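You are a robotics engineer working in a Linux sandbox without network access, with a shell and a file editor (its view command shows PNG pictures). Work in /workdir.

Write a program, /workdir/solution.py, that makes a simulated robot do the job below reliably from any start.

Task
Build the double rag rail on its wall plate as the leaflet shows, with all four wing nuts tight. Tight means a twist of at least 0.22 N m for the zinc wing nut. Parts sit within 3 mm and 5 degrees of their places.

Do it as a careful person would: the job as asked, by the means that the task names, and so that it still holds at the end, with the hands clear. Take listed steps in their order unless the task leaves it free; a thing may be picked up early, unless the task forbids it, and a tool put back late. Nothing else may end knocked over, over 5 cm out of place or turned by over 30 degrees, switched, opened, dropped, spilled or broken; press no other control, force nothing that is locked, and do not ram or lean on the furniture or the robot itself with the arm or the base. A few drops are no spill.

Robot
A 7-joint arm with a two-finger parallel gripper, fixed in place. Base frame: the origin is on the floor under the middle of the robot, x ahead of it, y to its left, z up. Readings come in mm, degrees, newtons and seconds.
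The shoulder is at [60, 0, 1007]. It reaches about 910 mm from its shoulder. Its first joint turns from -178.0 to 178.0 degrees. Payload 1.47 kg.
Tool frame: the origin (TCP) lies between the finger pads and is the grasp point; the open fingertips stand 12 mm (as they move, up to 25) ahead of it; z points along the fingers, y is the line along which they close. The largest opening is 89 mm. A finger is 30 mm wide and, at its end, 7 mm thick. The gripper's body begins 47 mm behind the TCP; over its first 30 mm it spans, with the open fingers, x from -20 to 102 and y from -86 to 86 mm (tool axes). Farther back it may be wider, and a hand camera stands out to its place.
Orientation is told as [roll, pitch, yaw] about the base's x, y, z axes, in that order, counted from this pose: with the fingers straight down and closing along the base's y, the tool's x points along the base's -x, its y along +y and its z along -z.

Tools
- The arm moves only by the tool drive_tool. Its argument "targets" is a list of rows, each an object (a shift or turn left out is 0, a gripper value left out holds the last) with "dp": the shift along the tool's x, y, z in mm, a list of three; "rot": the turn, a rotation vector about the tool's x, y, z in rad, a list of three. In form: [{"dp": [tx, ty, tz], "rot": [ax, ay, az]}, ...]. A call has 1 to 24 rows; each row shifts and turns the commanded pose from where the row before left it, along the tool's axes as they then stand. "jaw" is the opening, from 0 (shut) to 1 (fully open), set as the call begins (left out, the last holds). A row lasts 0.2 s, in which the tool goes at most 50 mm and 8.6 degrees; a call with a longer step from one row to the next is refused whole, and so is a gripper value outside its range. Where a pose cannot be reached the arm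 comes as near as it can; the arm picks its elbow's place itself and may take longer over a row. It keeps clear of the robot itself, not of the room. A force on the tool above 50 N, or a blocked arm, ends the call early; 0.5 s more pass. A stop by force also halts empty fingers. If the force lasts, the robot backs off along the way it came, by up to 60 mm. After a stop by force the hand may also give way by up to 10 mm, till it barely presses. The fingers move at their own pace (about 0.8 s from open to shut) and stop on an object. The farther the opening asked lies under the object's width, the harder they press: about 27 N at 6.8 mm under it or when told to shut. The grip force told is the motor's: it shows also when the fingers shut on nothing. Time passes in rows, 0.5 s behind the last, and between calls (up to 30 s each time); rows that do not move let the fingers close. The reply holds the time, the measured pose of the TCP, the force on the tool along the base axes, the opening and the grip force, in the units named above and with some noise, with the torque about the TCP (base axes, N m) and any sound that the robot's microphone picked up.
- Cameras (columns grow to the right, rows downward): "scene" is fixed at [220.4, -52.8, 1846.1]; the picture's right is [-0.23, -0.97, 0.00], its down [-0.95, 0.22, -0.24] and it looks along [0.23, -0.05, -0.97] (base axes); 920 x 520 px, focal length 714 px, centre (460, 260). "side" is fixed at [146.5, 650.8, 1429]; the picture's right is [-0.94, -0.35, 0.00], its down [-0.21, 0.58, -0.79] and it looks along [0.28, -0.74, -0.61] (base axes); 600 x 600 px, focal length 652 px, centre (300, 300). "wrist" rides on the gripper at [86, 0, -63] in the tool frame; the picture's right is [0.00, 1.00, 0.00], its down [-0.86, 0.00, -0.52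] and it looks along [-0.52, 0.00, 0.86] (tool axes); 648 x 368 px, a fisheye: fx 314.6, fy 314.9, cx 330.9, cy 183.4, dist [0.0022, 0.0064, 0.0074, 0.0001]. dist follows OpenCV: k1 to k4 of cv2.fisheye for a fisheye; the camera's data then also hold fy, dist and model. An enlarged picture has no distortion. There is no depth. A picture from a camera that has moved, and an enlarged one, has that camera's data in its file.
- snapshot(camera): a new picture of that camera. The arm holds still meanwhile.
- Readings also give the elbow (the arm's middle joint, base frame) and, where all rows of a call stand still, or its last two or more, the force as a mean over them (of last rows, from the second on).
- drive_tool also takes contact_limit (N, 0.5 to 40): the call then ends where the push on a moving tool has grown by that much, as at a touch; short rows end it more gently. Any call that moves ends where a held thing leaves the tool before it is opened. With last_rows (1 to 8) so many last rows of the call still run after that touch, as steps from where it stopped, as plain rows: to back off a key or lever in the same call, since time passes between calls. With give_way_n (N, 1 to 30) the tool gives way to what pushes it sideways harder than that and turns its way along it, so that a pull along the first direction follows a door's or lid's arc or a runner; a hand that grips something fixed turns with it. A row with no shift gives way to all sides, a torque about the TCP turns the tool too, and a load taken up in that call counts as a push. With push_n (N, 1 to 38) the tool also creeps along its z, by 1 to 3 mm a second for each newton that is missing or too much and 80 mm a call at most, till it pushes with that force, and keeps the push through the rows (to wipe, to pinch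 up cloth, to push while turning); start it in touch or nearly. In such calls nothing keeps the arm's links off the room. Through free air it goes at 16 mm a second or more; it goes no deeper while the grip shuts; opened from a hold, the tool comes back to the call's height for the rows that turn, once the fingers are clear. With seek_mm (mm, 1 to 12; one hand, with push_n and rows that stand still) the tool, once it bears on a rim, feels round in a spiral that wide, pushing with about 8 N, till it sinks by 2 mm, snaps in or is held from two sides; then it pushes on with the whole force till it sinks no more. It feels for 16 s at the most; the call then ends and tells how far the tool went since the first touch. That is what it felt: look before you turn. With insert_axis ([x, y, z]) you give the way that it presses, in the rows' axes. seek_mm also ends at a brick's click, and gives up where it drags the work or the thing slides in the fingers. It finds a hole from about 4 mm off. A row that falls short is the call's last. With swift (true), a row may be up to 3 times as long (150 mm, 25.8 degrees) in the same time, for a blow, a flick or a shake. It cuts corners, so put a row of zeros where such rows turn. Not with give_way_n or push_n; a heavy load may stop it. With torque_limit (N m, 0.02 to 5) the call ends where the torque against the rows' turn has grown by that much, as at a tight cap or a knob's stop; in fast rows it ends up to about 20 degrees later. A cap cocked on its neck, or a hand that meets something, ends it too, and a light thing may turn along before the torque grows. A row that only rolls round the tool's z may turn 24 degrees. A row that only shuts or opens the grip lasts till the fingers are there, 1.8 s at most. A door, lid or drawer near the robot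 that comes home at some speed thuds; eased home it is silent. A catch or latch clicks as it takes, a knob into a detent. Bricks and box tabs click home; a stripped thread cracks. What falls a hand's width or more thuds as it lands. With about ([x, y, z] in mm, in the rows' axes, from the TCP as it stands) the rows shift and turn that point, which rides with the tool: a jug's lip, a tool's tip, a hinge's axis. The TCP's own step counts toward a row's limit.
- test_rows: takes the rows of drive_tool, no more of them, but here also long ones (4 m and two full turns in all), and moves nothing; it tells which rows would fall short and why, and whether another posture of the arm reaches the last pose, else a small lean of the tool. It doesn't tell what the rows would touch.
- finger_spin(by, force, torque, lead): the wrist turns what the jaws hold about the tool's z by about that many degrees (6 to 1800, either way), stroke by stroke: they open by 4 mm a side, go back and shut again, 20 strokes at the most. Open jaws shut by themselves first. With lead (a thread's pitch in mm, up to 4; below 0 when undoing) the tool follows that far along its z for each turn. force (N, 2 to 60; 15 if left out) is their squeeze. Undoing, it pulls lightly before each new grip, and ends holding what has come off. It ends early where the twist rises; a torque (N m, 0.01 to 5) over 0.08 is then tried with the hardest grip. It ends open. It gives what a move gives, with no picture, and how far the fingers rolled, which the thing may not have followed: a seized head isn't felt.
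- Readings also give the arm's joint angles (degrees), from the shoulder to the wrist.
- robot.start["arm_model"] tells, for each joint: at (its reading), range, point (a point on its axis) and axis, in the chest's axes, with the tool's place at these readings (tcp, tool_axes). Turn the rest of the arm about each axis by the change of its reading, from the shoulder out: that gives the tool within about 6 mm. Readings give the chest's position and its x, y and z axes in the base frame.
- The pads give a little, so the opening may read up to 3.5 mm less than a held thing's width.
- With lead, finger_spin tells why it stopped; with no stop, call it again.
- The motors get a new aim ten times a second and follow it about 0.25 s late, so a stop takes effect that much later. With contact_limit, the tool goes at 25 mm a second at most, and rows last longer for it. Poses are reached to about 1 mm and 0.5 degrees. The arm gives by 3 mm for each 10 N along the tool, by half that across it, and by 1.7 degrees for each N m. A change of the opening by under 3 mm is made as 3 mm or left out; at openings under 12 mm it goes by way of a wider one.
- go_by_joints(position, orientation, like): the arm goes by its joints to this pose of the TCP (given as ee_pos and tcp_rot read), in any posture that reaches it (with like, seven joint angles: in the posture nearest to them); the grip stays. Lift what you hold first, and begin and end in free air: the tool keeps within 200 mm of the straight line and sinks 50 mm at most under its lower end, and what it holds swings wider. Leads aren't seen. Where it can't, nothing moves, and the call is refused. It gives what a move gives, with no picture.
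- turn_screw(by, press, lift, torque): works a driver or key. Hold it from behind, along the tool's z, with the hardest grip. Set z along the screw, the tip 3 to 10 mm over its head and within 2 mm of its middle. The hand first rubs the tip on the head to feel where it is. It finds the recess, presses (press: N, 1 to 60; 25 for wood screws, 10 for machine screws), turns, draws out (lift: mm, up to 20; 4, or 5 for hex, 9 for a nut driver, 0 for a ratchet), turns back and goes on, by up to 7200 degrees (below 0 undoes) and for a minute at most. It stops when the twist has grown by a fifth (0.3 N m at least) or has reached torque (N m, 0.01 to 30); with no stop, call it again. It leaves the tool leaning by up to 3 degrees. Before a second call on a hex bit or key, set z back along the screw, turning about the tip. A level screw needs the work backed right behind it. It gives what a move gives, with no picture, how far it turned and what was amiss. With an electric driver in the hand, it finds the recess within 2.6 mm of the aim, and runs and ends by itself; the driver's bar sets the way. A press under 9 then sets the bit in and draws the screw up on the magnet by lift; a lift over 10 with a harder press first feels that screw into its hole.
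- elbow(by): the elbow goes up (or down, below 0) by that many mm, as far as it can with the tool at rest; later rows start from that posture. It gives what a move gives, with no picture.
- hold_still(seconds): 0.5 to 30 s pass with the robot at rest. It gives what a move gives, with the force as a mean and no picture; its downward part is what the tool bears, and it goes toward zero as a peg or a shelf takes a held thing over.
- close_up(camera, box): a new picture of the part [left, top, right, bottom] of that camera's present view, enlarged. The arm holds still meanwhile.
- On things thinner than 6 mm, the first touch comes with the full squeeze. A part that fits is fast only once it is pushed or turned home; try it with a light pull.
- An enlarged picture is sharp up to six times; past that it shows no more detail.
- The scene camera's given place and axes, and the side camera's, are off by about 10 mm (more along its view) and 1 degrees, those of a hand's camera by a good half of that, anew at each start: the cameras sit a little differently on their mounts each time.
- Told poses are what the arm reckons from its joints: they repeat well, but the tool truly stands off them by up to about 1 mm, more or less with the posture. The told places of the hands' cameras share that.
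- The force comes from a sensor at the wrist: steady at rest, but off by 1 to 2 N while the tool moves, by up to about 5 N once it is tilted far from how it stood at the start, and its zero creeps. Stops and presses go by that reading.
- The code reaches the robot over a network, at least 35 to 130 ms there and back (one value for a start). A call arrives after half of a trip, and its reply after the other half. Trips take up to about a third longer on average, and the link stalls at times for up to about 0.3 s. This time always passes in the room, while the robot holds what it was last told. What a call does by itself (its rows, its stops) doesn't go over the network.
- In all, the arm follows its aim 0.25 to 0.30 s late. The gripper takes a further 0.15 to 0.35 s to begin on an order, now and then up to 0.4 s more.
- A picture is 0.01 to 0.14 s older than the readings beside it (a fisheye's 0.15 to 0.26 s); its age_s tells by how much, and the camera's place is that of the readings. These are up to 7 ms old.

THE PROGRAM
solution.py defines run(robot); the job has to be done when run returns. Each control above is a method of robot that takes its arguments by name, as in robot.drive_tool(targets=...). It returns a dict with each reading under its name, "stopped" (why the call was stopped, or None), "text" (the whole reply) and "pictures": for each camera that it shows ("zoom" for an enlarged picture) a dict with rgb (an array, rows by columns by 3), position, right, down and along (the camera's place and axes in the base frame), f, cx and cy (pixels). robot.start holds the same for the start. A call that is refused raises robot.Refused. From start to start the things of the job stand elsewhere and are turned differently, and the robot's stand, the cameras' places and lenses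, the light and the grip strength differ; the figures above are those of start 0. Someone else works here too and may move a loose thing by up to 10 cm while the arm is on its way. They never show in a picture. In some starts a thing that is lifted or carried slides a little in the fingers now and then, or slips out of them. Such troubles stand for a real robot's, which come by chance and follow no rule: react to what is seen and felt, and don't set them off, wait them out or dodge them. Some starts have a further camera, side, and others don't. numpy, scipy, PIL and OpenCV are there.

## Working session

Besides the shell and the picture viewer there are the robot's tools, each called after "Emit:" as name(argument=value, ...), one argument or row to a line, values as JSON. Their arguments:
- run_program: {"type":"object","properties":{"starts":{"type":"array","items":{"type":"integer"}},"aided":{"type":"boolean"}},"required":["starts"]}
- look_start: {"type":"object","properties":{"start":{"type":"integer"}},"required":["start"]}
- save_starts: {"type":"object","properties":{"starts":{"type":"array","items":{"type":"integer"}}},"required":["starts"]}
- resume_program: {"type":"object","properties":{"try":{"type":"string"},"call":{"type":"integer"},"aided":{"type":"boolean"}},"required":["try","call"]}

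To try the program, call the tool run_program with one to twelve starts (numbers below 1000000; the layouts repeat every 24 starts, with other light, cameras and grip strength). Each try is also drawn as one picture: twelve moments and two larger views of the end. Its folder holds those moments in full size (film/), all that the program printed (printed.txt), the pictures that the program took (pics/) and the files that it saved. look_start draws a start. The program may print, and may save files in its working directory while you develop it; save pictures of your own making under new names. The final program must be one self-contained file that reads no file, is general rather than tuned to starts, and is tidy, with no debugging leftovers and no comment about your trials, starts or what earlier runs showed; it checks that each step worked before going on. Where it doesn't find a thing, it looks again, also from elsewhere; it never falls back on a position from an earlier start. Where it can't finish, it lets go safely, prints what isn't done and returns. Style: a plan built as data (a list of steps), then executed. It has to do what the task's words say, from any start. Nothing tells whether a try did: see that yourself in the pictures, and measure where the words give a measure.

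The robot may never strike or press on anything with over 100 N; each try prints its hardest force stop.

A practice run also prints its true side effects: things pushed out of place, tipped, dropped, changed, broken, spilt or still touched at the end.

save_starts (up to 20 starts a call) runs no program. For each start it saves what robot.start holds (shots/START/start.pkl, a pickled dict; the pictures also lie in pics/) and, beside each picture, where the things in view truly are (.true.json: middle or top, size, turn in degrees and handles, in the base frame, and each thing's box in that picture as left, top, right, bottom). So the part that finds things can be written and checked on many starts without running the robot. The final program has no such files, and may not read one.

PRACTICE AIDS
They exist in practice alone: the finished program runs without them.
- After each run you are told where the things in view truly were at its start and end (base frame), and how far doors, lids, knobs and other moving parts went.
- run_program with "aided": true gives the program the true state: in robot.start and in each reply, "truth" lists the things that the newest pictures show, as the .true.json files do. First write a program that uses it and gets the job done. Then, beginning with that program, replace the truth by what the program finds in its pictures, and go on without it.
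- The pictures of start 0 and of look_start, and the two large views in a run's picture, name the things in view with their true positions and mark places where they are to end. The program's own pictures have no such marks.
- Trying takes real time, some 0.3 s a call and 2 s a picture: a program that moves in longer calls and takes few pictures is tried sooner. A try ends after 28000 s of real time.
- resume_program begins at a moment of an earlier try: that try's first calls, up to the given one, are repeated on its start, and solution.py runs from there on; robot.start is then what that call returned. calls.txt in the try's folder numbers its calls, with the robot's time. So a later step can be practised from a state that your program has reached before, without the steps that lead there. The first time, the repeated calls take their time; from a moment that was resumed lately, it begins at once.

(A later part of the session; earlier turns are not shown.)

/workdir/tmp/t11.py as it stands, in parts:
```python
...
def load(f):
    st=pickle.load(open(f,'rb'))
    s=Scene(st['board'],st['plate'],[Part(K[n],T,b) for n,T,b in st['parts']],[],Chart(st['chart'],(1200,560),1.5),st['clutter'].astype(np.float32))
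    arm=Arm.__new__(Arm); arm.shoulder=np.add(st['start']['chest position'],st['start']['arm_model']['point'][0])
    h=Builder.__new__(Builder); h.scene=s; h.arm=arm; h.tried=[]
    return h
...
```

View /workdir/runs/051_start283/film.png

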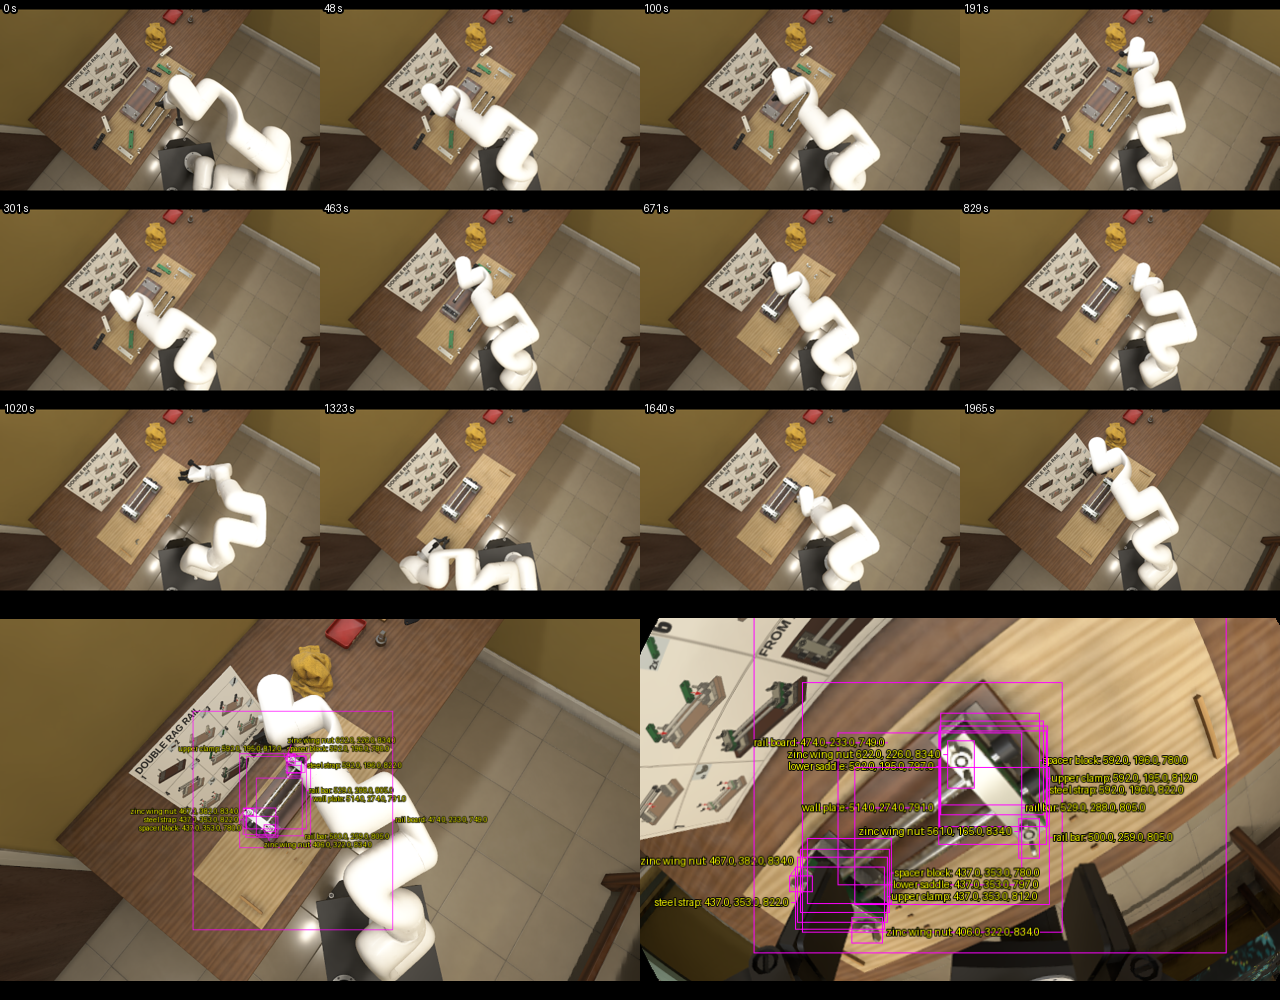

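```bash
cd /workdir; cat src/80_build.py; grep -h -i -E "force.*(above|over) ?50|hardest|backed off|backs off|too much force" runs/0*/log.txt | cut -c1-600 | head -5
```

```text
# ---------------------------------------------------------------------------
# Building parts in
# ---------------------------------------------------------------------------

FEELERS = [np.zeros(3)] * 2 + list(0.8 * spokes(Z, 6)[[0, 3, 1, 4, 2, 5]])     # where to aim, try after try


def seats(kind, spot):
    """The poses, in the plate's frame, in which a part sits rightly at this spot."""
    T = shift([*spot, kind.level]) @ turn(Z * (0 if kind is BAR else 90))
    return [T @ turn(Z * yaw) @ turn(X * flip) for yaw in (0, 180) for flip in (0, 180)[:1 + kind.two_sided]]


def over_studs(kind):
    """How high above its seat a part clears the studs."""
    return STUD_TOP - kind.level + kind.size[2] / 2


class Builder(Handler):
    def tool_for(self, seat, height=0.0):
        return self.scene.plate @ shift(Z * height) @ seat @ inv(self.grip)

    def release_height(self, seat):
        """How near to its seat the fingers have room to bring the held part, or None."""
        width = self.arm.opening + 1.5
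        for height in np.arange(0, 8.0):
            T = self.tool_for(seat, height)
            if min(self.scene.room([T], width), self.scene.room([T, T @ shift(-Z * 30)], width + 8)) >= -0.2:
                return height
        return None

    def seat_for_held(self, spot):
        """The seat that the held part can be brought to as it is held now, or None."""
        kind = self.held.kind
        if abs(self.grip[1, 1]) < math.cos(math.radians(4)):
            return None
        options = [(self.arm.strain(T) + abs(self.arm.polar(T)[5]) / 300, seat) for seat in seats(kind, spot)
                   for T in [self.tool_for(seat)] if T[2, 2] < -0.8]
        for seat in cheapest(options):
            if (self.release_height(seat) is not None
                    and self.can_reach(self.tool_for(seat, over_studs(kind) + 15), self.tool_for(seat))):
                return seat
        return None

    def fetch(self, kind, suits):
        """Takes a part up, and sets it down and takes it anew until suits() gives something, which it returns."""
        for _ in range(8):
            parts = sorted(self.scene.loose(kind), key=self.precedence)
            if not parts:
                raise Setback(f"no {kind.name} is to be seen")
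            if self.take_one_of(parts):
                way = suits()
                if way is not None:
                    return way
                self.find_again(self.set_down())
            elif not any(self.make_room(part) for part in parts):
                raise Setback(f"there is no way to take the {kind.name}")
        raise Setback(f"the {kind.name} does not come to lie well in the hand")

    def precedence(self, part):
        """What lies on top is taken first, and what lies right side up."""
        return -round(part.place[2] / 8) - 2 * part.upright - self.scene.parts.index(part) / 100

    def line_up(self, seat):
        """Measures the held part and the plate from close by, and brings the part over its seat."""
        kind, along = self.held.kind, self.scene.plate[:3, 0]
        high = self.lifted(self.tool_for(seat, over_studs(kind)))
        side = math.copysign(1, np.dot(high[:3, 0], along) if kind is BAR else seat[0, 3])
        aside = -55 * side * along      # so that a foot shows beside a block, or before the fingers
        if kind is BAR:
            aside = (apply(self.scene.plate, X * side * STUD_X) - apply(high, [25, 0, 85])) * [1, 1, 0]
        self.travel(self.lifted(shift(aside) @ high))
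        if not self.sight_held():
            raise Setback(f"the {kind.name} is not to be seen in the hand")
        if not self.sight_plate(side):
            raise Setback("the wall plate is not where it was")
        self.arm.line(self.lifted(self.tool_for(seat, over_studs(kind))))
        self.arm.trim(self.tool_for(seat, over_studs(kind) + 3))

    def install(self, kind, spot):
        """Builds a block or a bar in, and sees to it that it sits rightly."""
        for part, seat in itertools.product(self.scene.loose(kind), seats(kind, spot)):
            off = inv(self.scene.plate @ seat) @ part.pose      # it may have fallen onto its seat
            if norm(off[:3, 3]) < 3 and norm(rotation_of(off)) < 4:
                part.pose, part.built = self.scene.plate @ seat, True
        if not self.scene.built_at(kind, spot):
            seat = self.fetch(kind, lambda: self.seat_for_held(spot))
            for offset in FEELERS:
                aim = shift(offset) @ seat
                self.line_up(aim)
                short = self.lower(self.tool_for(aim, over_studs(kind) - 4), slow=8, limit=5.0)
                LOG("entered", str(self.arm.reply["contact_force"]), short, inv(self.tool_for(seat)) @ self.arm.pose)
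                self.check_grip()
                if short < 0.8:
                    break
            else:
                raise Setback(f"the {kind.name} does not go over the studs")
            self.lower(self.tool_for(aim, self.release_height(seat) or 0.0), slow=4, limit=9.0)
            LOG("seated", f"h {self.release_height(seat)} {self.arm.reply['contact_force']}", 0, inv(self.tool_for(seat)) @ self.arm.pose)
            self.let_go(3.0, built=True).pose = self.scene.plate @ seat
            self.rise(40)
        if kind is BAR:
            self.centre_bar(spot)
        else:
            self.seat_block(self.scene.built_at(kind, spot))

    def seat_block(self, part):
        """Looks whether a block lies on its seat; if that is in doubt, presses it down and feels its height."""
        kind = part.kind
        view = self.look_at(part.outline, 12, part)
        seen, score = fit(kind.shape, part.pose, [view], FINE, (1, 1, 5, 3, 3, 1))
        LOG("check", kind.name, score, inv(part.pose) @ seen, [view], kind.shape, None, seen)
        if score > 0.62 and norm(seen[:3, 3] - part.place) < 2.2 and norm(rotation_of(seen @ inv(part.pose))) < 2.5:
            return
        top = part.place + Z * (kind.size[2] / 2 + tip_reach(0))
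        tools = [upright_tool(top, heading(part.pose[:3, 0]) + yaw) for yaw in range(0, 360, 90)]
        tool = max(tools, key=lambda T: min(self.scene.room([shift(Z * 3) @ T], 0, part), 1) - 5 * self.arm.strain(T))
        self.travel(self.lifted(tool))
        self.arm.jaws(0)
        height = self.lower(shift(-Z * 4) @ tool, limit=12.0) - 4
        LOG("pressed", kind.name, height, self.arm.pose)
        self.rise()
        if height < -3:
            self.scene.lose(part)
        if abs(height) > 3:
            raise Setback(f"the {kind.name} is not on its seat")

    def bar_offset(self, bar):
        """How far a built-in bar is seen off its seat, along the plate; None if it is not seen in its grooves."""
        along = self.scene.plate[:3, 0]
        for tip, guess, span in ((20, 0, 27), (0, 0, 27), (35, 0, 27), (20, -36, 9), (20, 36, 9)):
            views = []
            for x in (-CAP_X, CAP_X):
                cap = bar.place + along * (x + guess)
                self.go_and_face(cap, heading(self.scene.plate[:3, 1]), 200, tip)
                self.sight_plate(math.copysign(1, x))
                views.append(self.look_at(cap, 45, bar))
            seen, score = best(fit(BAR.shape, shift(along * x) @ bar.pose, views, FINE, (5, 5, 0.1, 0.05, 0.05, 3))
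                               for x in range(guess - span, guess + span + 1, 3))
            off = (seen[:3, 3] - bar.place) @ self.scene.plate[:3, :3]
            shades = [view.shade(seen[:3, 3] + along * x + Z * 9 + 6 * spokes(Z, 16))
                      for view, x in zip(views, (-CAP_X, CAP_X))]
            LOG("bar", f"shade {max(shades):.2f}", score, shift(off), views, BAR.shape, None, seen)
            if score > 0.2 and max(shades) < 0.53 and abs(off[1]) < 4:
                return off[0]
        return None

    def centre_bar(self, spot):
        """Slides a bar along its grooves until it stands out alike at both ends."""
        arm, bar = self.arm, self.scene.built_at(BAR, spot)
        for _ in range(5):
            off = self.bar_offset(bar)
            if off is None:
                break
            if abs(off) < 1.3:
                return
            way = self.scene.plate[:3, 0] * off
            tools = (upright_tool(bar.place + way + Z * 18, heading(way) + yaw) for yaw in (0, 180))
            tool = min(tools, key=lambda T: arm.strain(T) + abs(arm.polar(T)[5]) / 300)
            self.travel(self.lifted(tool))
            arm.jaws(27)
            arm.trim(shift(Z * 20) @ tool)
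            if self.lower(tool, limit=5.0) > 2:
                raise Setback("the fingers met something beside the rail bar")
            arm.jaws(0)
            self.lower(shift(-way) @ tool, limit=10.0)
            arm.jaws(27)
            self.rise()
        if not self.scene.built_at(CLAMP, FEET["left"]):    # it can still be taken out and laid in anew
            self.scene.lose(bar)
        raise Setback("the rail bar does not lie rightly in its grooves")


   call 826 drive_tool {'contact_limit': np.float64(8.80966367582267)} t: 1168.0 | ee_pos: [354.1, -329.5, 796.2] | tcp_rot: [2.0, 74.5, 105.6] | contact_force: [2.9, -0.5, -0.3] | ft_torque: [-0.01, 0.12, -0.37] | gripper_width: 37.2 | grip_force: 25.8 | the wrist leant on something, up to 53 N | hardest press of base, trunk or arm so far: 53 N | stops so far: 1 | stopped in row 3: the arm was blocked (hand on something outside); the commanded pose is now the measured one
   call 827 drive_tool {'contact_limit': np.float64(8.80966367582267)} t: 1169.2 | ee_pos: [354.7, -329.4, 797.7] | tcp_rot: [0.1, 74.8, 103.9] | contact_force: [2.9, -0.6, -0.5] | ft_torque: [-0.03, 0.11, -0.37] | gripper_width: 37.2 | grip_force: 26.2 | the wrist leant on something, up to 53 N | hardest press of base, trunk or arm so far: 53 N | stops so far: 2 | stopped in row 3: the arm was blocked (hand on something outside); the commanded pose is now the measured one
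   call 985 drive_tool {} t: 1405.0 | ee_pos: [507.9, 119.9, 857.1] | tcp_rot: [-0.4, -1.2, 74.4] | contact_force: [-2.5, 1.3, 0.0] | ft_torque: [-0.03, 0.04, -0.01] | gripper_width: 14.9 | grip_force: 27.6 | stops so far: 1, the hardest at 116 N | stopped in row 3: the force on the tool passed its limit at 116 N (the readings are from after the stop); the commanded pose is now the measured one
   call 991 drive_tool {} t: 1409.8 | ee_pos: [502.6, 116.8, 856.5] | tcp_rot: [-0.1, -1.1, 80.5] | contact_force: [-3.7, 2.9, 0.6] | ft_torque: [-0.04, -0.03, 0.08] | gripper_width: 14.9 | grip_force: 27.9 | stops so far: 2, the hardest at 116 N | stopped in row 3: the force on the tool passed its limit at 61 N (the readings are from after the stop); the commanded pose is now the measured one
   call 1009 drive_tool {} t: 1423.0 | ee_pos: [505.8, 108.3, 851.4] | tcp_rot: [1.6, -0.5, 79.5] | contact_force: [-3.6, -3.4, 10.3] | ft_torque: [0.06, -0.05, 0.12] | gripper_width: 15.2 | grip_force: 27.5 | stops so far: 3, the hardest at 129 N | stopped in row 3: the force on the tool passed its limit at 129 N (the readings are from after the stop); the commanded pose is now the measured one
```

```bash
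cd /workdir; cat > tmp/tl.py <<'P'
import sys,json,glob
d=glob.glob(f'/workdir/runs/{sys.argv[1]}*')[0]; a,b=int(sys.argv[2]),int(sys.argv[3])
L=[l.split() for l in open(d+'/calls.txt')]
pics=sorted(glob.glob(d+'/pics/*_zoom.json'),key=lambda f:int(f.split('/')[-1].split('_')[0]))
t=0;k=0;out=''
for n,tt,_,name in L:
    dt=float(tt)-t;t=float(tt);n=int(n)
    if name=='close_up':
        j=json.load(open(pics[k])); tag=pics[k].split('/')[-1][:-10]; k+=1
        s=f"P{tag}@{[round(v) for v in j['position']]}".replace(' ','')+f" c{n} t{t:.0f}\n"
    else: s={'drive_tool':'d%.1f '%dt,'hold_still':'h ','test_rows':'T '}.get(name,name+' ')
    if a<=n<=b: out+=s
print(out)
P
python3 tmp/tl.py 051_start283 0 1300
```

```text
T d5.1 h P005@[452,70,1269] c4 t6
T d3.2 h P010@[239,475,1199] c8 t16
T d2.2 h P015@[402,313,1199] c12 t19
T d2.8 h P020@[565,150,1199] c16 t23
T d2.2 h P024@[727,-11,1198] c20 t27
T d4.5 h P030@[444,361,1010] c24 t36
T d3.3 h P035@[499,263,979] c28 t41
T d1.6 h P039@[444,345,1009] c32 t44
T d3.1 h P044@[513,432,980] c36 t49
T d3.1 h P049@[427,362,1009] c40 t54
T d1.6 h P053@[345,417,979] c44 t58
T d4.7 h P059@[319,366,959] c48 t66
T d2.6 h P063@[305,472,937] c52 t70
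T d4.8 h P068@[749,132,959] c56 t77
T d2.6 h P073@[757,32,955] c60 t81
T d2.7 h P078@[416,136,1046] c64 t88
T d3.4 h P083@[520,232,1006] c68 t92
T d2.6 h P087@[458,177,1045] c72 t97
T d2.7 h P092@[563,275,1006] c76 t101
T d3.4 h P097@[232,618,951] c80 t106
T d2.7 h P101@[322,684,929] c84 t110
T d3.9 h P106@[732,212,959] c88 t116
T d2.8 h P111@[756,118,956] c92 t120
T d3.2 h P116@[696,-10,969] c96 t126
T d3.4 h P120@[753,-105,947] c100 t130
T d5.3 h P125@[222,462,968] c104 t137
T d2.8 h P129@[127,511,946] c108 t142
T d3.4 elbow h P135@[443,545,950] c113 t148
T d2.7 h P139@[384,634,929] c117 t152
T d4.6 h P144@[830,-3,991] c121 t159
T d2.6 h P148@[845,93,996] c125 t163
T d2.1 h P153@[770,38,963] c129 t167
T d2.8 h P157@[752,136,953] c133 t171
T d2.9 h P162@[678,-2,964] c137 t181
T d2.8 h P166@[715,98,937] c141 t186
T d2.6 h P171@[414,108,958] c145 t195
T d2.9 h P175@[417,214,929] c149 t199
T d2.4 h P180@[215,360,962] c153 t209
T d2.9 h P184@[136,431,937] c157 t213
T d1.5 d5.6 d1.5 h P191@[831,8,920] c163 t229
d0.9 h d0.9 h d4.8 d1.5 d2.4 d1.6 h P203@[856,0,986] c173 t245
T d3.4 d0.9 h d3.7 d1.4 d1.7 d1.4 T d1.6 h P216@[625,91,962] c185 t265
T d2.7 h P220@[668,-12,940] c189 t269
T d1.4 d2.8 h P226@[650,107,900] c194 t276
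d0.9 h d4.8 d1.4 d2.5 d1.4 h P235@[651,107,946] c202 t289
T d3.2 h P239@[538,374,947] c206 t294
P240@[538,374,947] c207 t294
d1.3 d0.8 h d0.8 h d2.0 d5.1 d1.2 d1.2 d1.1 h P253@[498,415,939] c219 t311
T d1.4 d2.0 h P258@[465,548,898] c224 t316
d0.8 h d0.9 h d4.8 d1.5 d2.2 d1.6 h P269@[467,547,947] c234 t331
T d2.6 h P274@[615,297,948] c238 t336
P275@[615,297,948] c239 t336
d1.9 d1.0 h d0.8 h d2.2 d4.8 d1.3 d1.2 d1.1 h P288@[655,258,938] c251 t354
T d1.4 d2.2 h P293@[753,229,894] c256 t359
d1.7 h d0.8 h d0.8 h d4.8 d1.3 d2.4 d2.3 h P306@[752,230,943] c268 t378
T d2.4 h P310@[537,375,943] c272 t382
P311@[537,375,943] c273 t382
d1.2 d1.7 h d2.2 d3.7 d1.2 d1.4 d1.1 h P322@[497,414,950] c283 t397
T d1.3 d3.6 h P327@[198,649,881] c288 t404
d0.8 h d4.8 d1.2 d2.5 d1.4 h P336@[205,644,938] c296 t417
T d3.2 h P340@[615,298,942] c300 t422
P341@[615,298,942] c301 t422
d1.2 d0.8 h d0.9 h d2.2 d3.7 d1.2 d1.5 d1.0 h P353@[654,259,950] c313 t438
T d1.3 d3.2 d1.1 h P360@[498,134,936] c319 t446
d1.1 h d4.8 d1.5 d2.2 d1.4 h P368@[497,135,943] c327 t460
T d1.5 h P372@[637,154,942] c331 t463
P373@[637,154,942] c332 t463
d1.2 d0.9 h d0.9 h d2.2 d3.5 d1.2 d1.2 d1.1 T d3.1 h P388@[456,415,992] c346 t482
P389@[456,415,992] c347 t482
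T d2.2 h P393@[649,220,992] c351 t486
P394@[649,220,992] c352 t486
T d1.0 d3.3 d1.0 h P401@[456,94,936] c358 t494
d1.1 h d4.9 d1.2 d2.3 d1.6 h P409@[455,94,944] c366 t507
T d1.7 h P413@[637,153,943] c370 t510
P414@[636,153,943] c371 t510
d1.3 d1.0 h d2.1 d3.4 d1.3 d1.2 d1.1 T d3.1 h P427@[428,386,993] c383 t527
P428@[427,386,993] c384 t528
T d2.3 h P432@[621,192,993] c388 t531
P433@[621,192,993] c389 t531
T d1.2 d2.5 h P438@[771,148,901] c394 t538
d1.6 h d4.7 d1.4 d2.5 d1.4 h P447@[772,147,948] c402 t552
T d3.0 h P451@[536,376,948] c406 t556
P452@[536,376,948] c407 t557
d1.2 d0.8 h d2.1 d2.8 d1.3 d1.2 d1.1 h P462@[498,414,974] c417 t570
T d1.2 d2.3 h P468@[346,360,899] c422 t575
d0.9 h d0.8 h d0.8 h d4.9 d1.2 d2.4 d1.5 h P480@[346,360,947] c434 t592
T d2.9 h P484@[616,297,948] c438 t596
P485@[616,297,948] c439 t597
d1.1 d0.9 h d2.0 d2.9 d1.3 d1.2 d1.0 h P496@[654,259,975] c449 t610
T d1.4 d3.8 h P501@[247,477,898] c454 t616
d0.9 h d4.9 d1.4 d2.3 d1.2 h P509@[246,478,940] c462 t630
T d2.5 h P513@[539,375,940] c466 t634
P514@[539,375,940] c467 t634
d1.2 d0.8 h d2.3 d2.0 d1.7 d1.4 d1.1 h P525@[500,412,974] c477 t647
T d1.4 d3.6 h P530@[719,10,896] c482 t654
d0.9 h d4.9 d1.2 d2.4 d1.3 h P538@[718,6,940] c490 t666
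T d2.5 h P542@[615,298,942] c494 t671
P543@[615,298,942] c495 t671
d1.1 d0.9 h d0.8 h d2.3 d1.9 d1.2 d1.5 d1.0 h P556@[653,258,978] c507 t685
T d2.2 h P560@[455,415,992] c511 t689
P561@[455,415,992] c512 t689
T d3.0 h P565@[649,221,992] c516 t693
P566@[649,221,992] c517 t694
T d3.2 h P570@[427,387,992] c521 t699
P571@[427,387,992] c522 t699
T d3.0 h P575@[620,193,993] c526 t703
P576@[620,193,993] c527 t704
T d2.0 d3.8 h P582@[187,341,922] c532 t713
d1.0 d1.5 T d2.1 h P588@[174,482,1189] c538 t719
T d2.0 h P592@[337,319,1189] c542 t723
T d2.1 h P596@[499,156,1190] c546 t726
T d2.2 h P600@[661,-7,1190] c550 t730
T d3.3 h P604@[475,396,992] c554 t737
T d1.8 h P608@[275,361,961] c558 t744
T d2.9 h P613@[207,443,935] c562 t749
T d1.4 d6.2 h P618@[770,-30,895] c567 t766
d1.6 h d4.6 d1.4 d2.5 d1.6 h P626@[770,-32,942] c575 t781
T d5.2 d0.9 h d3.7 d1.5 d1.6 d1.5 T d4.7 h P639@[594,8,969] c587 t803
T d2.8 h P643@[629,108,944] c591 t808
T d1.4 d2.7 h P648@[642,-1,894] c596 t819
d0.9 h d4.7 d1.2 d2.4 d1.5 h P657@[641,1,942] c604 t832
d4.0 h P660@[430,367,943] c607 t837
P661@[430,367,943] c608 t837
d1.1 d0.9 h d0.8 h d2.2 d1.4 d6.5 d1.0 d1.1 d1.5 d1.4 d0.9 d1.2 h P677@[428,239,959] c624 t861
P678@[428,239,959] c625 t861
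d3.0 d0.9 h d2.4 d1.7 d3.0 d1.4 d2.5 d2.0 d3.0 d1.5 d2.4 d2.0 d2.2 d1.5 d2.4 d1.4 d2.7 d1.4 d2.6 d1.7 d2.3 d1.4 d2.5 d1.4 d2.7 d1.4 d2.5 d1.6 d2.2 d1.5 d2.4 d2.0 d2.6 d1.5 d2.4 d1.4 d2.7 d1.4 d2.5 d1.4 d3.7 d1.4 d2.4 d1.7 d5.4 d2.2 d2.5 d1.4 d1.4 d1.0 d1.1 d1.0 d1.0 d1.1 d1.0 d1.2 h d1.0 h d1.1 h d1.0 h d1.5 d1.0 d0.9 h P750@[474,376,959] c694 t985
P751@[474,376,959] c695 t985
T d1.3 d5.9 h P756@[592,-58,896] c700 t997
d1.7 h d0.8 h d4.7 d1.7 d2.5 d1.6 h P766@[590,-59,942] c710 t1014
T d5.5 d1.7 d0.8 h d3.6 d1.5 d1.2 d1.5 T d4.5 h P780@[618,-20,969] c723 t1038
T d2.8 h P784@[657,79,943] c727 t1042
T d1.3 d2.6 h P789@[666,-29,894] c732 t1052
d0.8 h d4.9 d1.2 d2.5 d1.4 h P797@[666,-29,941] c740 t1066
d4.1 h P800@[488,427,942] c743 t1071
P801@[488,427,942] c744 t1071
d1.1 d0.8 h d0.8 h d2.0 d1.4 d5.2 d1.2 d1.1 d1.2 d1.5 d0.8 d1.4 h P818@[487,299,959] c760 t1094
P819@[487,299,959] c761 t1094
d2.9 d0.8 h d0.9 h d2.5 d1.9 d2.7 d1.4 d2.5 d1.4 d2.2 d1.3 d2.4 d2.0 d3.4 d1.5 d2.4 d2.0 d2.7 d1.2 d2.5 d1.4 d2.6 d1.5 d2.4 d1.4 d2.7 d1.5 d2.4 d2.0 d2.2 d1.4 d2.6 d1.4 d2.7 d1.6 d2.5 d1.4 d3.1 d1.2 d2.6 d1.5 d4.0 d1.5 d2.4 d1.5 d4.8 d2.2 d2.5 d2.0 d1.0 d1.0 d1.0 d1.1 d1.0 d1.1 d1.1 d1.1 d1.0 d1.1 d1.0 d1.0 h d1.0 h d1.0 h d1.0 h d1.5 d1.0 d0.8 h P896@[540,425,959] c836 t1224
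P897@[540,425,959] c837 t1224
T d1.4 d2.4 h P902@[276,405,892] c842 t1233
d0.8 h d4.8 d2.0 d2.2 d1.6 h P910@[275,408,945] c850 t1247
T d2.8 d0.9 h d3.7 d1.6 d1.4 d1.5 T d2.6 h P923@[297,424,968] c862 t1265
T d2.8 h P927@[227,503,940] c866 t1269
T d0.9 d3.0 h P932@[168,394,892] c871 t1293
d0.9 h d0.9 h d5.1 d1.2 d2.5 d1.4 h P942@[168,394,945] c881 t1308
T d5.5 d2.4 d0.9 h d3.4 d1.3 d1.4 T d3.8 h P955@[297,422,970] c893 t1331
T d2.8 h P959@[226,502,940] c897 t1335
T d1.2 d2.0 h P964@[195,471,894] c902 t1351
d0.9 h d0.9 h d4.8 d1.4 d2.3 d1.4 h P974@[196,471,942] c912 t1366
d3.1 h P977@[541,289,943] c915 t1371
P978@[541,289,943] c916 t1371
d1.1 d0.9 h d0.8 h d0.9 h d2.3 d1.5 d5.2 d1.1 d1.1 d1.5 d1.4 d0.8 d1.3 h P997@[545,82,959] c934 t1396
P998@[545,82,959] c935 t1396
d3.2 d0.8 h d2.5 d1.4 d3.1 d1.4 d2.4 d1.5 d2.6 d1.5 d2.5 d1.6 d2.7 d1.4 d2.5 d1.4 d3.1 d1.4 d2.7 d1.9 d2.7 d1.4 d2.5 d1.4 d3.0 d1.9 d2.6 d2.0 d3.1 d1.6 d2.4 d2.0 d2.7 d1.2 d2.4 d1.7 d3.0 d1.5 d2.6 d1.6 d3.6 d1.3 d2.6 d1.4 d5.0 d2.1 d2.4 d2.0 d1.4 d1.0 d1.1 d1.0 d1.0 d1.1 d1.0 d1.1 d1.0 h d1.1 h d1.0 h d1.1 h d1.2 d1.1 d0.8 h P1069@[646,180,960] c1005 t1524
P1070@[646,180,960] c1006 t1524
T d1.5 d2.4 h P1076@[400,158,906] c1011 t1559
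d0.9 h d5.1 d1.2 d1.3 d2.3 d1.4 h P1085@[407,168,972] c1020 t1574
T d5.3 d0.9 h d0.8 h d0.9 h d0.8 h d3.4 d1.1 d1.3 d1.4 T d3.3 h P1103@[480,114,970] c1038 t1600
T d2.9 h P1107@[486,221,940] c1042 t1604
T d1.4 d3.1 h P1112@[532,99,890] c1047 t1633
d0.9 h d4.9 d1.7 d2.5 d1.4 h P1121@[532,100,944] c1055 t1646
T d4.4 d0.8 h d3.2 d1.5 d1.2 d1.2 T d4.7 h P1133@[479,116,969] c1067 t1667
T d2.8 h P1137@[486,223,942] c1071 t1672
T d1.4 d1.9 h P1142@[435,190,894] c1076 t1688
d0.9 h d4.9 d1.4 d2.3 d1.4 h P1150@[434,190,940] c1084 t1701
d2.4 h P1153@[593,352,940] c1087 t1705
P1154@[593,352,940] c1088 t1705
d1.1 d1.0 h d0.8 h d0.9 h d0.8 h d2.0 d1.5 d5.7 d1.1 d1.1 d1.2 d1.4 d0.9 d1.2 h P1175@[609,142,959] c1108 t1732
P1176@[609,142,959] c1109 t1732
d3.0 d0.9 h d2.4 d2.0 d3.0 d1.5 d2.5 d2.2 d2.6 d1.5 d2.6 d1.8 d2.7 d1.2 d2.4 d1.5 d2.6 d1.5 d2.4 d1.7 d2.6 d1.2 d2.6 d1.5 d2.6 d1.5 d2.4 d2.0 d2.6 d1.5 d2.6 d1.6 d2.2 d1.5 d2.4 d2.0 d2.6 d1.5 d2.4 d1.7 d4.4 d1.5 d2.4 d1.5 d5.0 d1.4 d2.5 d1.6 d1.7 d1.0 d1.0 d1.1 d1.0 d1.1 d1.0 d1.1 d1.0 h d1.1 h d1.0 h d1.2 h d1.2 d1.1 d0.8 h P1247@[707,236,959] c1179 t1858
P1248@[707,236,959] c1180 t1858
d2.3 d0.9 h P1252@[491,332,959] c1184 t1863
P1253@[491,332,959] c1185 t1863
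d2.0 d0.9 h d2.4 d2.1 d1.0 d1.2 d1.0 d1.0 d1.1 d1.0 h d1.1 h d1.4 d1.1 d0.8 h P1272@[478,367,960] c1204 t1886
P1273@[478,367,960] c1205 t1886
d1.6 d0.9 h P1277@[538,428,960] c1209 t1890
P1278@[538,428,960] c1210 t1890
d1.8 d0.8 h d2.4 d2.0 d1.1 d1.0 d1.0 d1.1 d1.0 d1.1 h d1.4 d1.1 d0.8 h P1295@[543,421,960] c1227 t1910
P1296@[543,421,960] c1228 t1910
d2.6 d0.9 h P1300@[637,204,960] c1232 t1915
P1301@[637,204,960] c1233 t1915
d1.5 d0.9 h d2.4 d2.0 d1.0 d1.1 d1.0 d1.1 d1.0 d1.1 h d1.0 h d1.5 d1.0 d0.9 h P1321@[646,169,960] c1252 t1937
P1322@[646,169,960] c1253 t1937
d1.6 d0.8 h P1326@[707,229,959] c1257 t1941
P1327@[707,229,959] c1258 t1941
d1.8 d0.8 h d2.5 d1.4 d1.1 d1.0 d1.0 d1.1 d1.0 d1.1 h d1.4 d1.1 d0.8 h P1344@[707,232,959] c1275 t1961
P1345@[707,231,959] c1276 t1961
d1.3 d1.0 d1.6 
```

```bash
cd /workdir; grep -l -E "hardest at" runs/0*/log.txt; echo; for f in $(grep -l -E "hardest at" runs/0*/log.txt); do echo "== $f"; grep -B7 -A3 -m2 "passed its limit" $f | sed 's/  */ /g; s/| ft_torque/| T/; s/(the readings are from after the stop); the commanded pose is now the measured one//' | cut -c1-300; done; grep -n -i -E "force stop|116|129 N|spike" log.txt | head
```

```text
runs/031_start14/log.txt
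runs/033_start15/log.txt

== runs/031_start14/log.txt
 call 975 drive_tool {'contact_limit': np.float64(3.0272553554897668)} t: 1387.9 | ee_pos: [551.4, 294.4, 858.4] | tcp_rot: [0.1, 0.2, 91.0] | contact_force: [2.1, -0.3, 0.6] | T: [0.04, 0.1, -0.04] | gripper_width: 16.1 | grip_force: 27.9 | stopped in row 4: the force on the tool changed by as much
 call 976 drive_tool {'contact_limit': np.float64(3.0272553554897668)} t: 1389.0 | ee_pos: [551.4, 294.4, 858.4] | tcp_rot: [0.2, 0.2, 91.1] | contact_force: [2.0, -0.3, -0.1] | T: [0.01, 0.14, -0.03] | gripper_width: 16.1 | grip_force: 28.0 | stopped in row 3: the force on the tool changed by as mu
256 c976 t1389 pull 16.1 2.38 [ 0.1 -0.2 7. ] [ -0. -0.2 -179.9]
257 c979 t1396 held wing nut 0.28 [ 0.2 0.1 18.7] [ -2.7 -173.7 6.2] moved [-0.4 0.1 1.3] [-4.2 6.4 -1.6]
258 c979 t1396 !!! screw on the far right wing nut: the wing nut is not to be seen in the hand 0.00 [0. 0. 0.] [0. 0. 0.]
259 c982 t1398 held wing nut 0.28 [-0.1 0.1 18.9] [ -2.7 -174. 5. ] moved [-0.6 0.1 1.5] [-3.4 6.1 -1.6]
260 c983 t1398 berth [ 450. 15. 776. -0. 0. -120.] 0.00 [494.6 116.5 758.5] [ 0. 0. 75.]
 call 985 drive_tool {} t: 1405.0 | ee_pos: [507.9, 119.9, 857.1] | tcp_rot: [-0.4, -1.2, 74.4] | contact_force: [-2.5, 1.3, 0.0] | T: [-0.03, 0.04, -0.01] | gripper_width: 14.9 | grip_force: 27.6 | stops so far: 1, the hardest at 116 N | stopped in row 3: the force on the tool passed its limit at 1
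261 c985 t1405 !!! screw on the far right wing nut: the arm did not get through: stopped in row 3: the force on the tool passed its limit at 116 N  0.00 [0. 0. 0.] [0. 0. 0.]
262 c989 t1408 held wing nut 0.31 [-3. -1.3 11.9] [ 8.4 -176.3 10.9] moved [-3.6 -1.3 -5.5] [-7.2 3.3 5.6]
263 c990 t1408 berth [ 448. 15. 775. 0. -0. -115.] 0.00 [494.6 116.5 763. ] [ 3.6 7.5 74.7]
 call 991 drive_tool {} t: 1409.8 | ee_pos: [502.6, 116.8, 856.5] | tcp_rot: [-0.1, -1.1, 80.5] | contact_force: [-3.7, 2.9, 0.6] | T: [-0.04, -0.03, 0.08] | gripper_width: 14.9 | grip_force: 27.9 | stops so far: 2, the hardest at 116 N | stopped in row 3: the force on the tool passed its limit at 6
== runs/033_start15/log.txt
 call 933 drive_tool {'contact_limit': np.float64(7.035980556550876)} t: 1407.5 | ee_pos: [261.5, 496.7, 786.7] | tcp_rot: [0.0, 0.4, -150.1] | contact_force: [-1.2, -0.2, 0.1] | T: [0.05, -0.19, -0.03] | gripper_width: 0.0 | grip_force: 18.6 | stopped in row 10: the held thing left the tool; the co
220 c935 t1410 !!! screw on the near right wing nut: the wing nut slipped out of the fingers 0.00 [0. 0. 0.] [0. 0. 0.]
221 c959 t1438 plate 0.75 [551. 239.3 749.3] [ 0.1 -0.1 -44.8] moved [ 0.3 -0.2 0. ] [ 0. -0. 0.]
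222 c967 t1449 examine wing nut 0.62 [261.4 496.6 747.9] [ -58.9 99. -110.6]
223 c968 t1449 grasp open 27 width 19 bite 4.0 polar [536. 68. 775. -0. 0. -23.] 0.00 [-0. 0.1 27.4] [-16.6 118. 118.9]
224 c972 t1471 hover wing nut 0.62 [261.8 496.6 748. ] [ -59. 98.5 -111.3] moved [ 0.4 -0. 0. ] [-0.6 -0. -0.1]
225 c976 t1479 shut width 13.6 force 23.0 [-6.6, 4.7, 2.6] 0.00 [ 0.7 7.3 27.1] [-17.5 118.9 117.7]
 call 977 drive_tool {'contact_limit': np.float64(7.053081093537209)} t: 1480.6 | ee_pos: [259.1, 501.0, 782.2] | tcp_rot: [-0.6, 0.2, -134.8] | contact_force: [-1.1, -0.6, 4.0] | T: [0.11, -0.09, -0.03] | gripper_width: 0.0 | grip_force: 16.6 | stops so far: 1, the hardest at 50 N | stopped in row 
226 c980 t1485 !!! screw on the near right wing nut: the wing nut slipped out of the fingers 0.00 [0. 0. 0.] [0. 0. 0.]
227 c994 t1497 twisted [97.7, -12.6, -88.7, 107.6, 8.9, 48.0, -43.7] 0.00 [ 626. 93.7 1084.4] [-150.1 -62.8 -42.2]
228 c996 t1501 untwisted [20.4, 1.2, -11.2, 90.7, 0.3, 87.8, -36.0] 0.00 [ 534.5 78. 1118.8] [166.2 69. 0.6]
229 c1004 t1512 plate 0.74 [551.4 239.2 749.3] [ 0.1 -0.1 -44.8] moved [ 0.4 -0.2 -0.1] [ 0. -0. -0.]
230 c1012 t1523 examine wing nut 0.54 [258.8 489.6 748.4] [114.3 46.1 27. ]
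231 c1013 t1523 grasp open 45 width 37 bite 2.5 polar [ 529. 68. 770. -27. 12. -114.] 0.00 [-10.2 0. 19.5] [-22.2 23.1 -87.4]
232 c1017 t1542 hover wing nut 0.49 [259.1 489.6 748.4] [114.4 46.3 26.5] moved [ 0.3 0. -0. ] [-0.1 0.5 -0.1]
233 c1023 t1553 shut width 27.9 force 22.6 [-6.8, -0.8, 14.9] 0.00 [-8.3 0.4 27. ] [-22.7 22.7 -87.3]
 call 1024 drive_tool {'contact_limit': np.float64(9.469709332921155)} t: 1553.8 | ee_pos: [252.2, 498.4, 781.9] | tcp_rot: [-0.3, 29.1, 134.7] | contact_force: [-2.3, -0.1, 6.4] | T: [0.17, 0.01, 0.06] | gripper_width: 0.0 | grip_force: 16.7 | stops so far: 1, the hardest at 50 N | stopped in row 3
 call 1025 drive_tool {'contact_limit': np.float64(9.469709332921155)} t: 1555.2 | ee_pos: [253.2, 496.9, 783.7] | tcp_rot: [-0.2, 29.1, 134.7] | contact_force: [-1.1, -2.4, 5.9] | T: [0.18, -0.01, 0.09] | gripper_width: 0.0 | grip_force: 17.1 | stops so far: 2, the hardest at 50 N | stopped in row 
 call 1026 drive_tool {'contact_limit': np.float64(9.469709332921155)} t: 1556.6 | ee_pos: [254.0, 496.2, 785.5] | tcp_rot: [-0.2, 29.3, 134.7] | contact_force: [-0.3, -1.0, 0.6] | T: [0.18, 0.0, 0.07] | gripper_width: 0.0 | grip_force: 18.4 | stops so far: 2, the hardest at 50 N | stopped in row 6:
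234 c1029 t1561 !!! screw on the near right wing nut: the wing nut slipped out of the fingers 0.00 [0. 0. 0.] [0. 0. 0.]
235 c1048 t1579 twisted [129.6, -38.8, -121.1, 69.9, -10.4, 65.4, -46.9] 0.00 [ 732.7 -69.2 1086.5] [-150.6 -62.2 -41.9]
```

```bash
cd /workdir; cat > tmp/probe2.py <<'P'
def run(robot):
    print(robot.start.get("text", "")[:900])
    print(robot.hold_still(seconds=0.5)["text"][-300:])
P
cp tmp/probe2.py solution.py; sed -n 1011,1021p runs/051_start283/calls.txt
python3 - <<'P'
import cv2,numpy as np
d='runs/051_start283/pics/'
ims=[]
for n in (582,608,618,626,902,910,923,932,942,955,1076,1085,1103,1112,1121,1133,1142,1150):
    im=cv2.imread(f'{d}{n:03d}_zoom.png'); h,w=im.shape[:2]; s=min(250/w,250/h); im=cv2.resize(im,None,fx=s,fy=s,interpolation=cv2.INTER_AREA)
    c=np.zeros((252,252,3),np.uint8); c[:im.shape[0],:im.shape[1]]=im; cv2.putText(c,str(n),(5,22),0,0.7,(0,255,255),2); ims.append(c)
cv2.imwrite('tmp/s283.png',np.vstack([np.hstack(ims[i:i+6]) for i in range(0,len(ims),6)]))
P
```

```text
1011 1559.3 s close_up
1012 1560.2 s drive_tool
1013 1561.3 s hold_still
1014 1566.4 s drive_tool
1015 1567.6 s drive_tool
1016 1568.9 s drive_tool
1017 1571.2 s drive_tool
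1018 1572.6 s drive_tool
1019 1573.7 s hold_still
1020 1573.8 s close_up
1021 1575.0 s test_rows
```

View /workdir/tmp/s283.png

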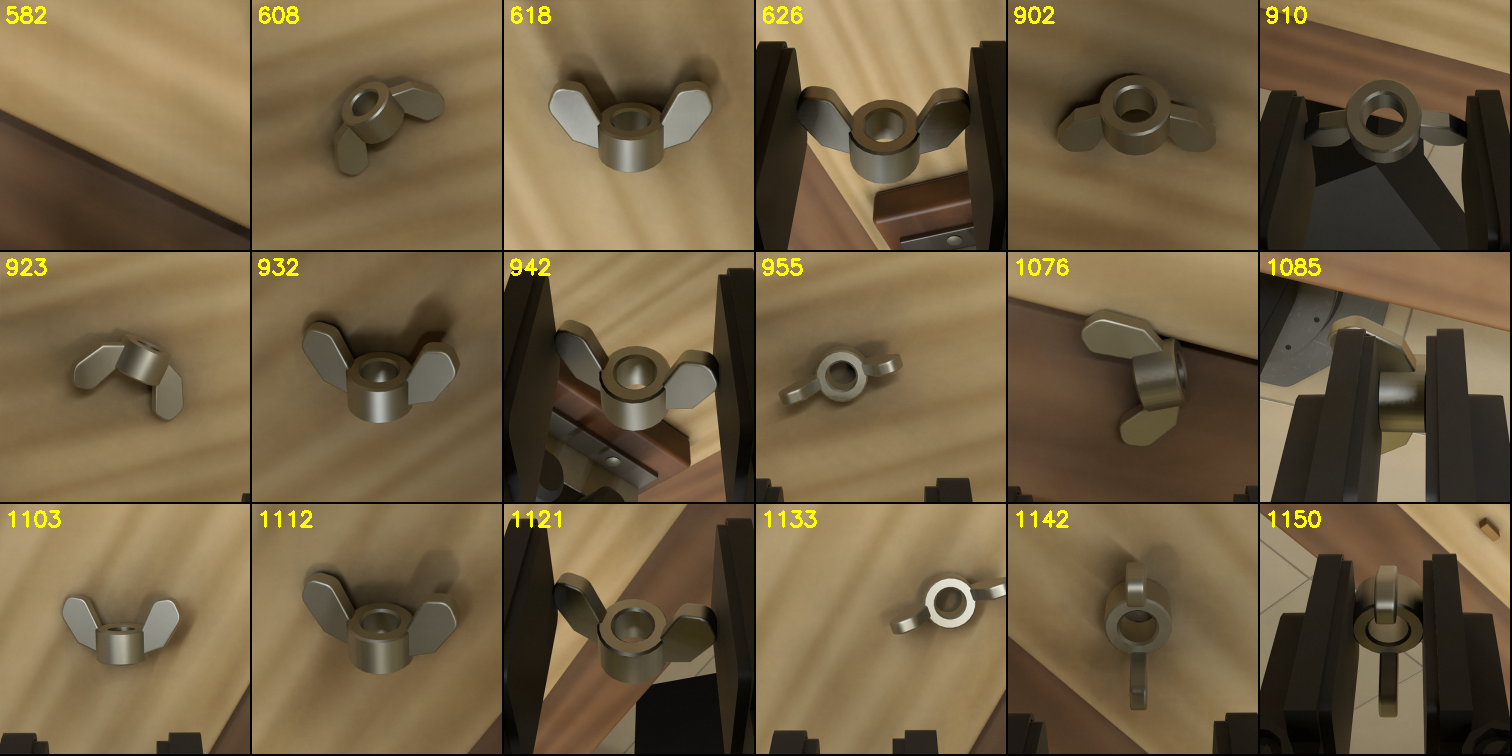

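Emit:
resume_program(
  try="051_start283",
  call=1016,
)

```text
start 283: the program ran to its end; ended at 1570 s after 1 calls; force stops 1, the hardest at 147 N; side effects: rr nut0 is still touched; picture: runs/052_start283/film.png
truly, at the start (base frame, mm): wall plate middle [516.0, 276.0, 791.0], turned -45.0 degrees; spacer block middle [384.0, 524.0, 759.0], turned 106.0 degrees; lower saddle middle [279.0, 582.0, 755.0], turned 49.0 degrees; upper clamp middle [262.0, 375.0, 756.0], turned 81.0 degrees; steel strap middle [186.0, 419.0, 760.0], turned -45.0 degrees; rail bar middle [437.0, 197.0, 760.0], turned -45.0 degrees; spacer block middle [846.0, 49.0, 757.0], turned 37.0 degrees; lower saddle middle [701.0, 161.0, 756.0], turned 142.0 degrees; upper clamp middle [712.0, 87.0, 756.0], turned -45.0 degrees; steel strap middle [660.0, -54.0, 760.0], turned -45.0 degrees; rail bar middle [396.0, 156.0, 760.0], turned -45.0 degrees; zinc wing nut middle [374.0, 112.0, 748.0], turned -104.0 degrees; zinc wing nut middle [185.0, 334.0, 757.0], turned -19.0 degrees; zinc wing nut middle [644.0, 16.0, 757.0], turned -35.0 degrees; zinc wing nut middle [733.0, 52.0, 757.0], turned 24.0 degrees; rail board middle [474.0, 233.0, 749.0], turned -45.0 degrees
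truly, at the end (base frame, mm): wall plate middle [514.0, 274.0, 791.0], turned -45.0 degrees; spacer block middle [593.0, 197.0, 780.0], turned 135.0 degrees; lower saddle middle [593.0, 196.0, 797.0], turned -45.0 degrees; upper clamp middle [593.0, 196.0, 812.0], turned 135.0 degrees; steel strap middle [437.0, 353.0, 822.0], turned -45.0 degrees; rail bar middle [529.0, 289.0, 805.0], turned -45.0 degrees; spacer block middle [437.0, 353.0, 780.0], turned 135.0 degrees; lower saddle middle [437.0, 353.0, 797.0], turned 135.0 degrees; upper clamp middle [437.0, 353.0, 812.0], turned -45.0 degrees; steel strap middle [593.0, 197.0, 822.0], turned -46.0 degrees; rail bar middle [501.0, 260.0, 805.0], turned -45.0 degrees; zinc wing nut middle [370.0, 110.0, 748.0], turned -119.0 degrees; zinc wing nut middle [562.0, 166.0, 834.0], turned -149.0 degrees; zinc wing nut middle [467.0, 382.0, 834.0], turned -128.0 degrees; zinc wing nut middle [406.0, 322.0, 834.0], turned -120.0 degrees; rail board middle [474.0, 233.0, 749.0], turned -45.0 degrees
t: 1568.9
ee_pos: [373.3, 108.3, 774.6]
tcp_rot: [0.1, 12.1, -119.8]
contact_force: [-0.5, 0.0, 0.1]
mean force: [-1.3, -1.7, 4.79]
ft_torque: [0.07, -0.02, -0.02]
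gripper_width: 10.5
grip_force: 26.8
joint angles: [64.4, -6.2, -47.5, 164.1, 18.0, 11.8, -60.8]
elbow: [95.9, -14.0, 1302.1]
joints allow a turn about the tool's z of: [240.0, -180.0]
chest position: [0.1, 0.1, 1007.0]
chest axes: [[1.0, 0.0, 0.0], [0.0, 1.0, 0.0], [0.0, 0.0, 1.0]]
stops so far: 1, the hardest at 147 N
stopped in row 1: the force on the tool passed its limit at 147 N (the readings are from after the stop); the commanded pose is now the measured one
0.29]
ft_torque: [0.07, -0.02, -0.02]
gripper_width: 10.1
grip_force: 27.7
joint angles: [64.1, -6.4, -47.4, 164.2, 17.7, 11.7, -60.7]
elbow: [95.9, -14.0, 1302.1]
chest position: [0.1, 0.1, 1007.0]
chest axes: [[1.0, 0.0, 0.0], [0.0, 1.0, 0.0], [0.0, 0.0, 1.0]]
stops so far: 1, the hardest at 147 N
```

```bash
cd /workdir; cp tmp/final_v3.py solution.py
```

```text
(no output)
```

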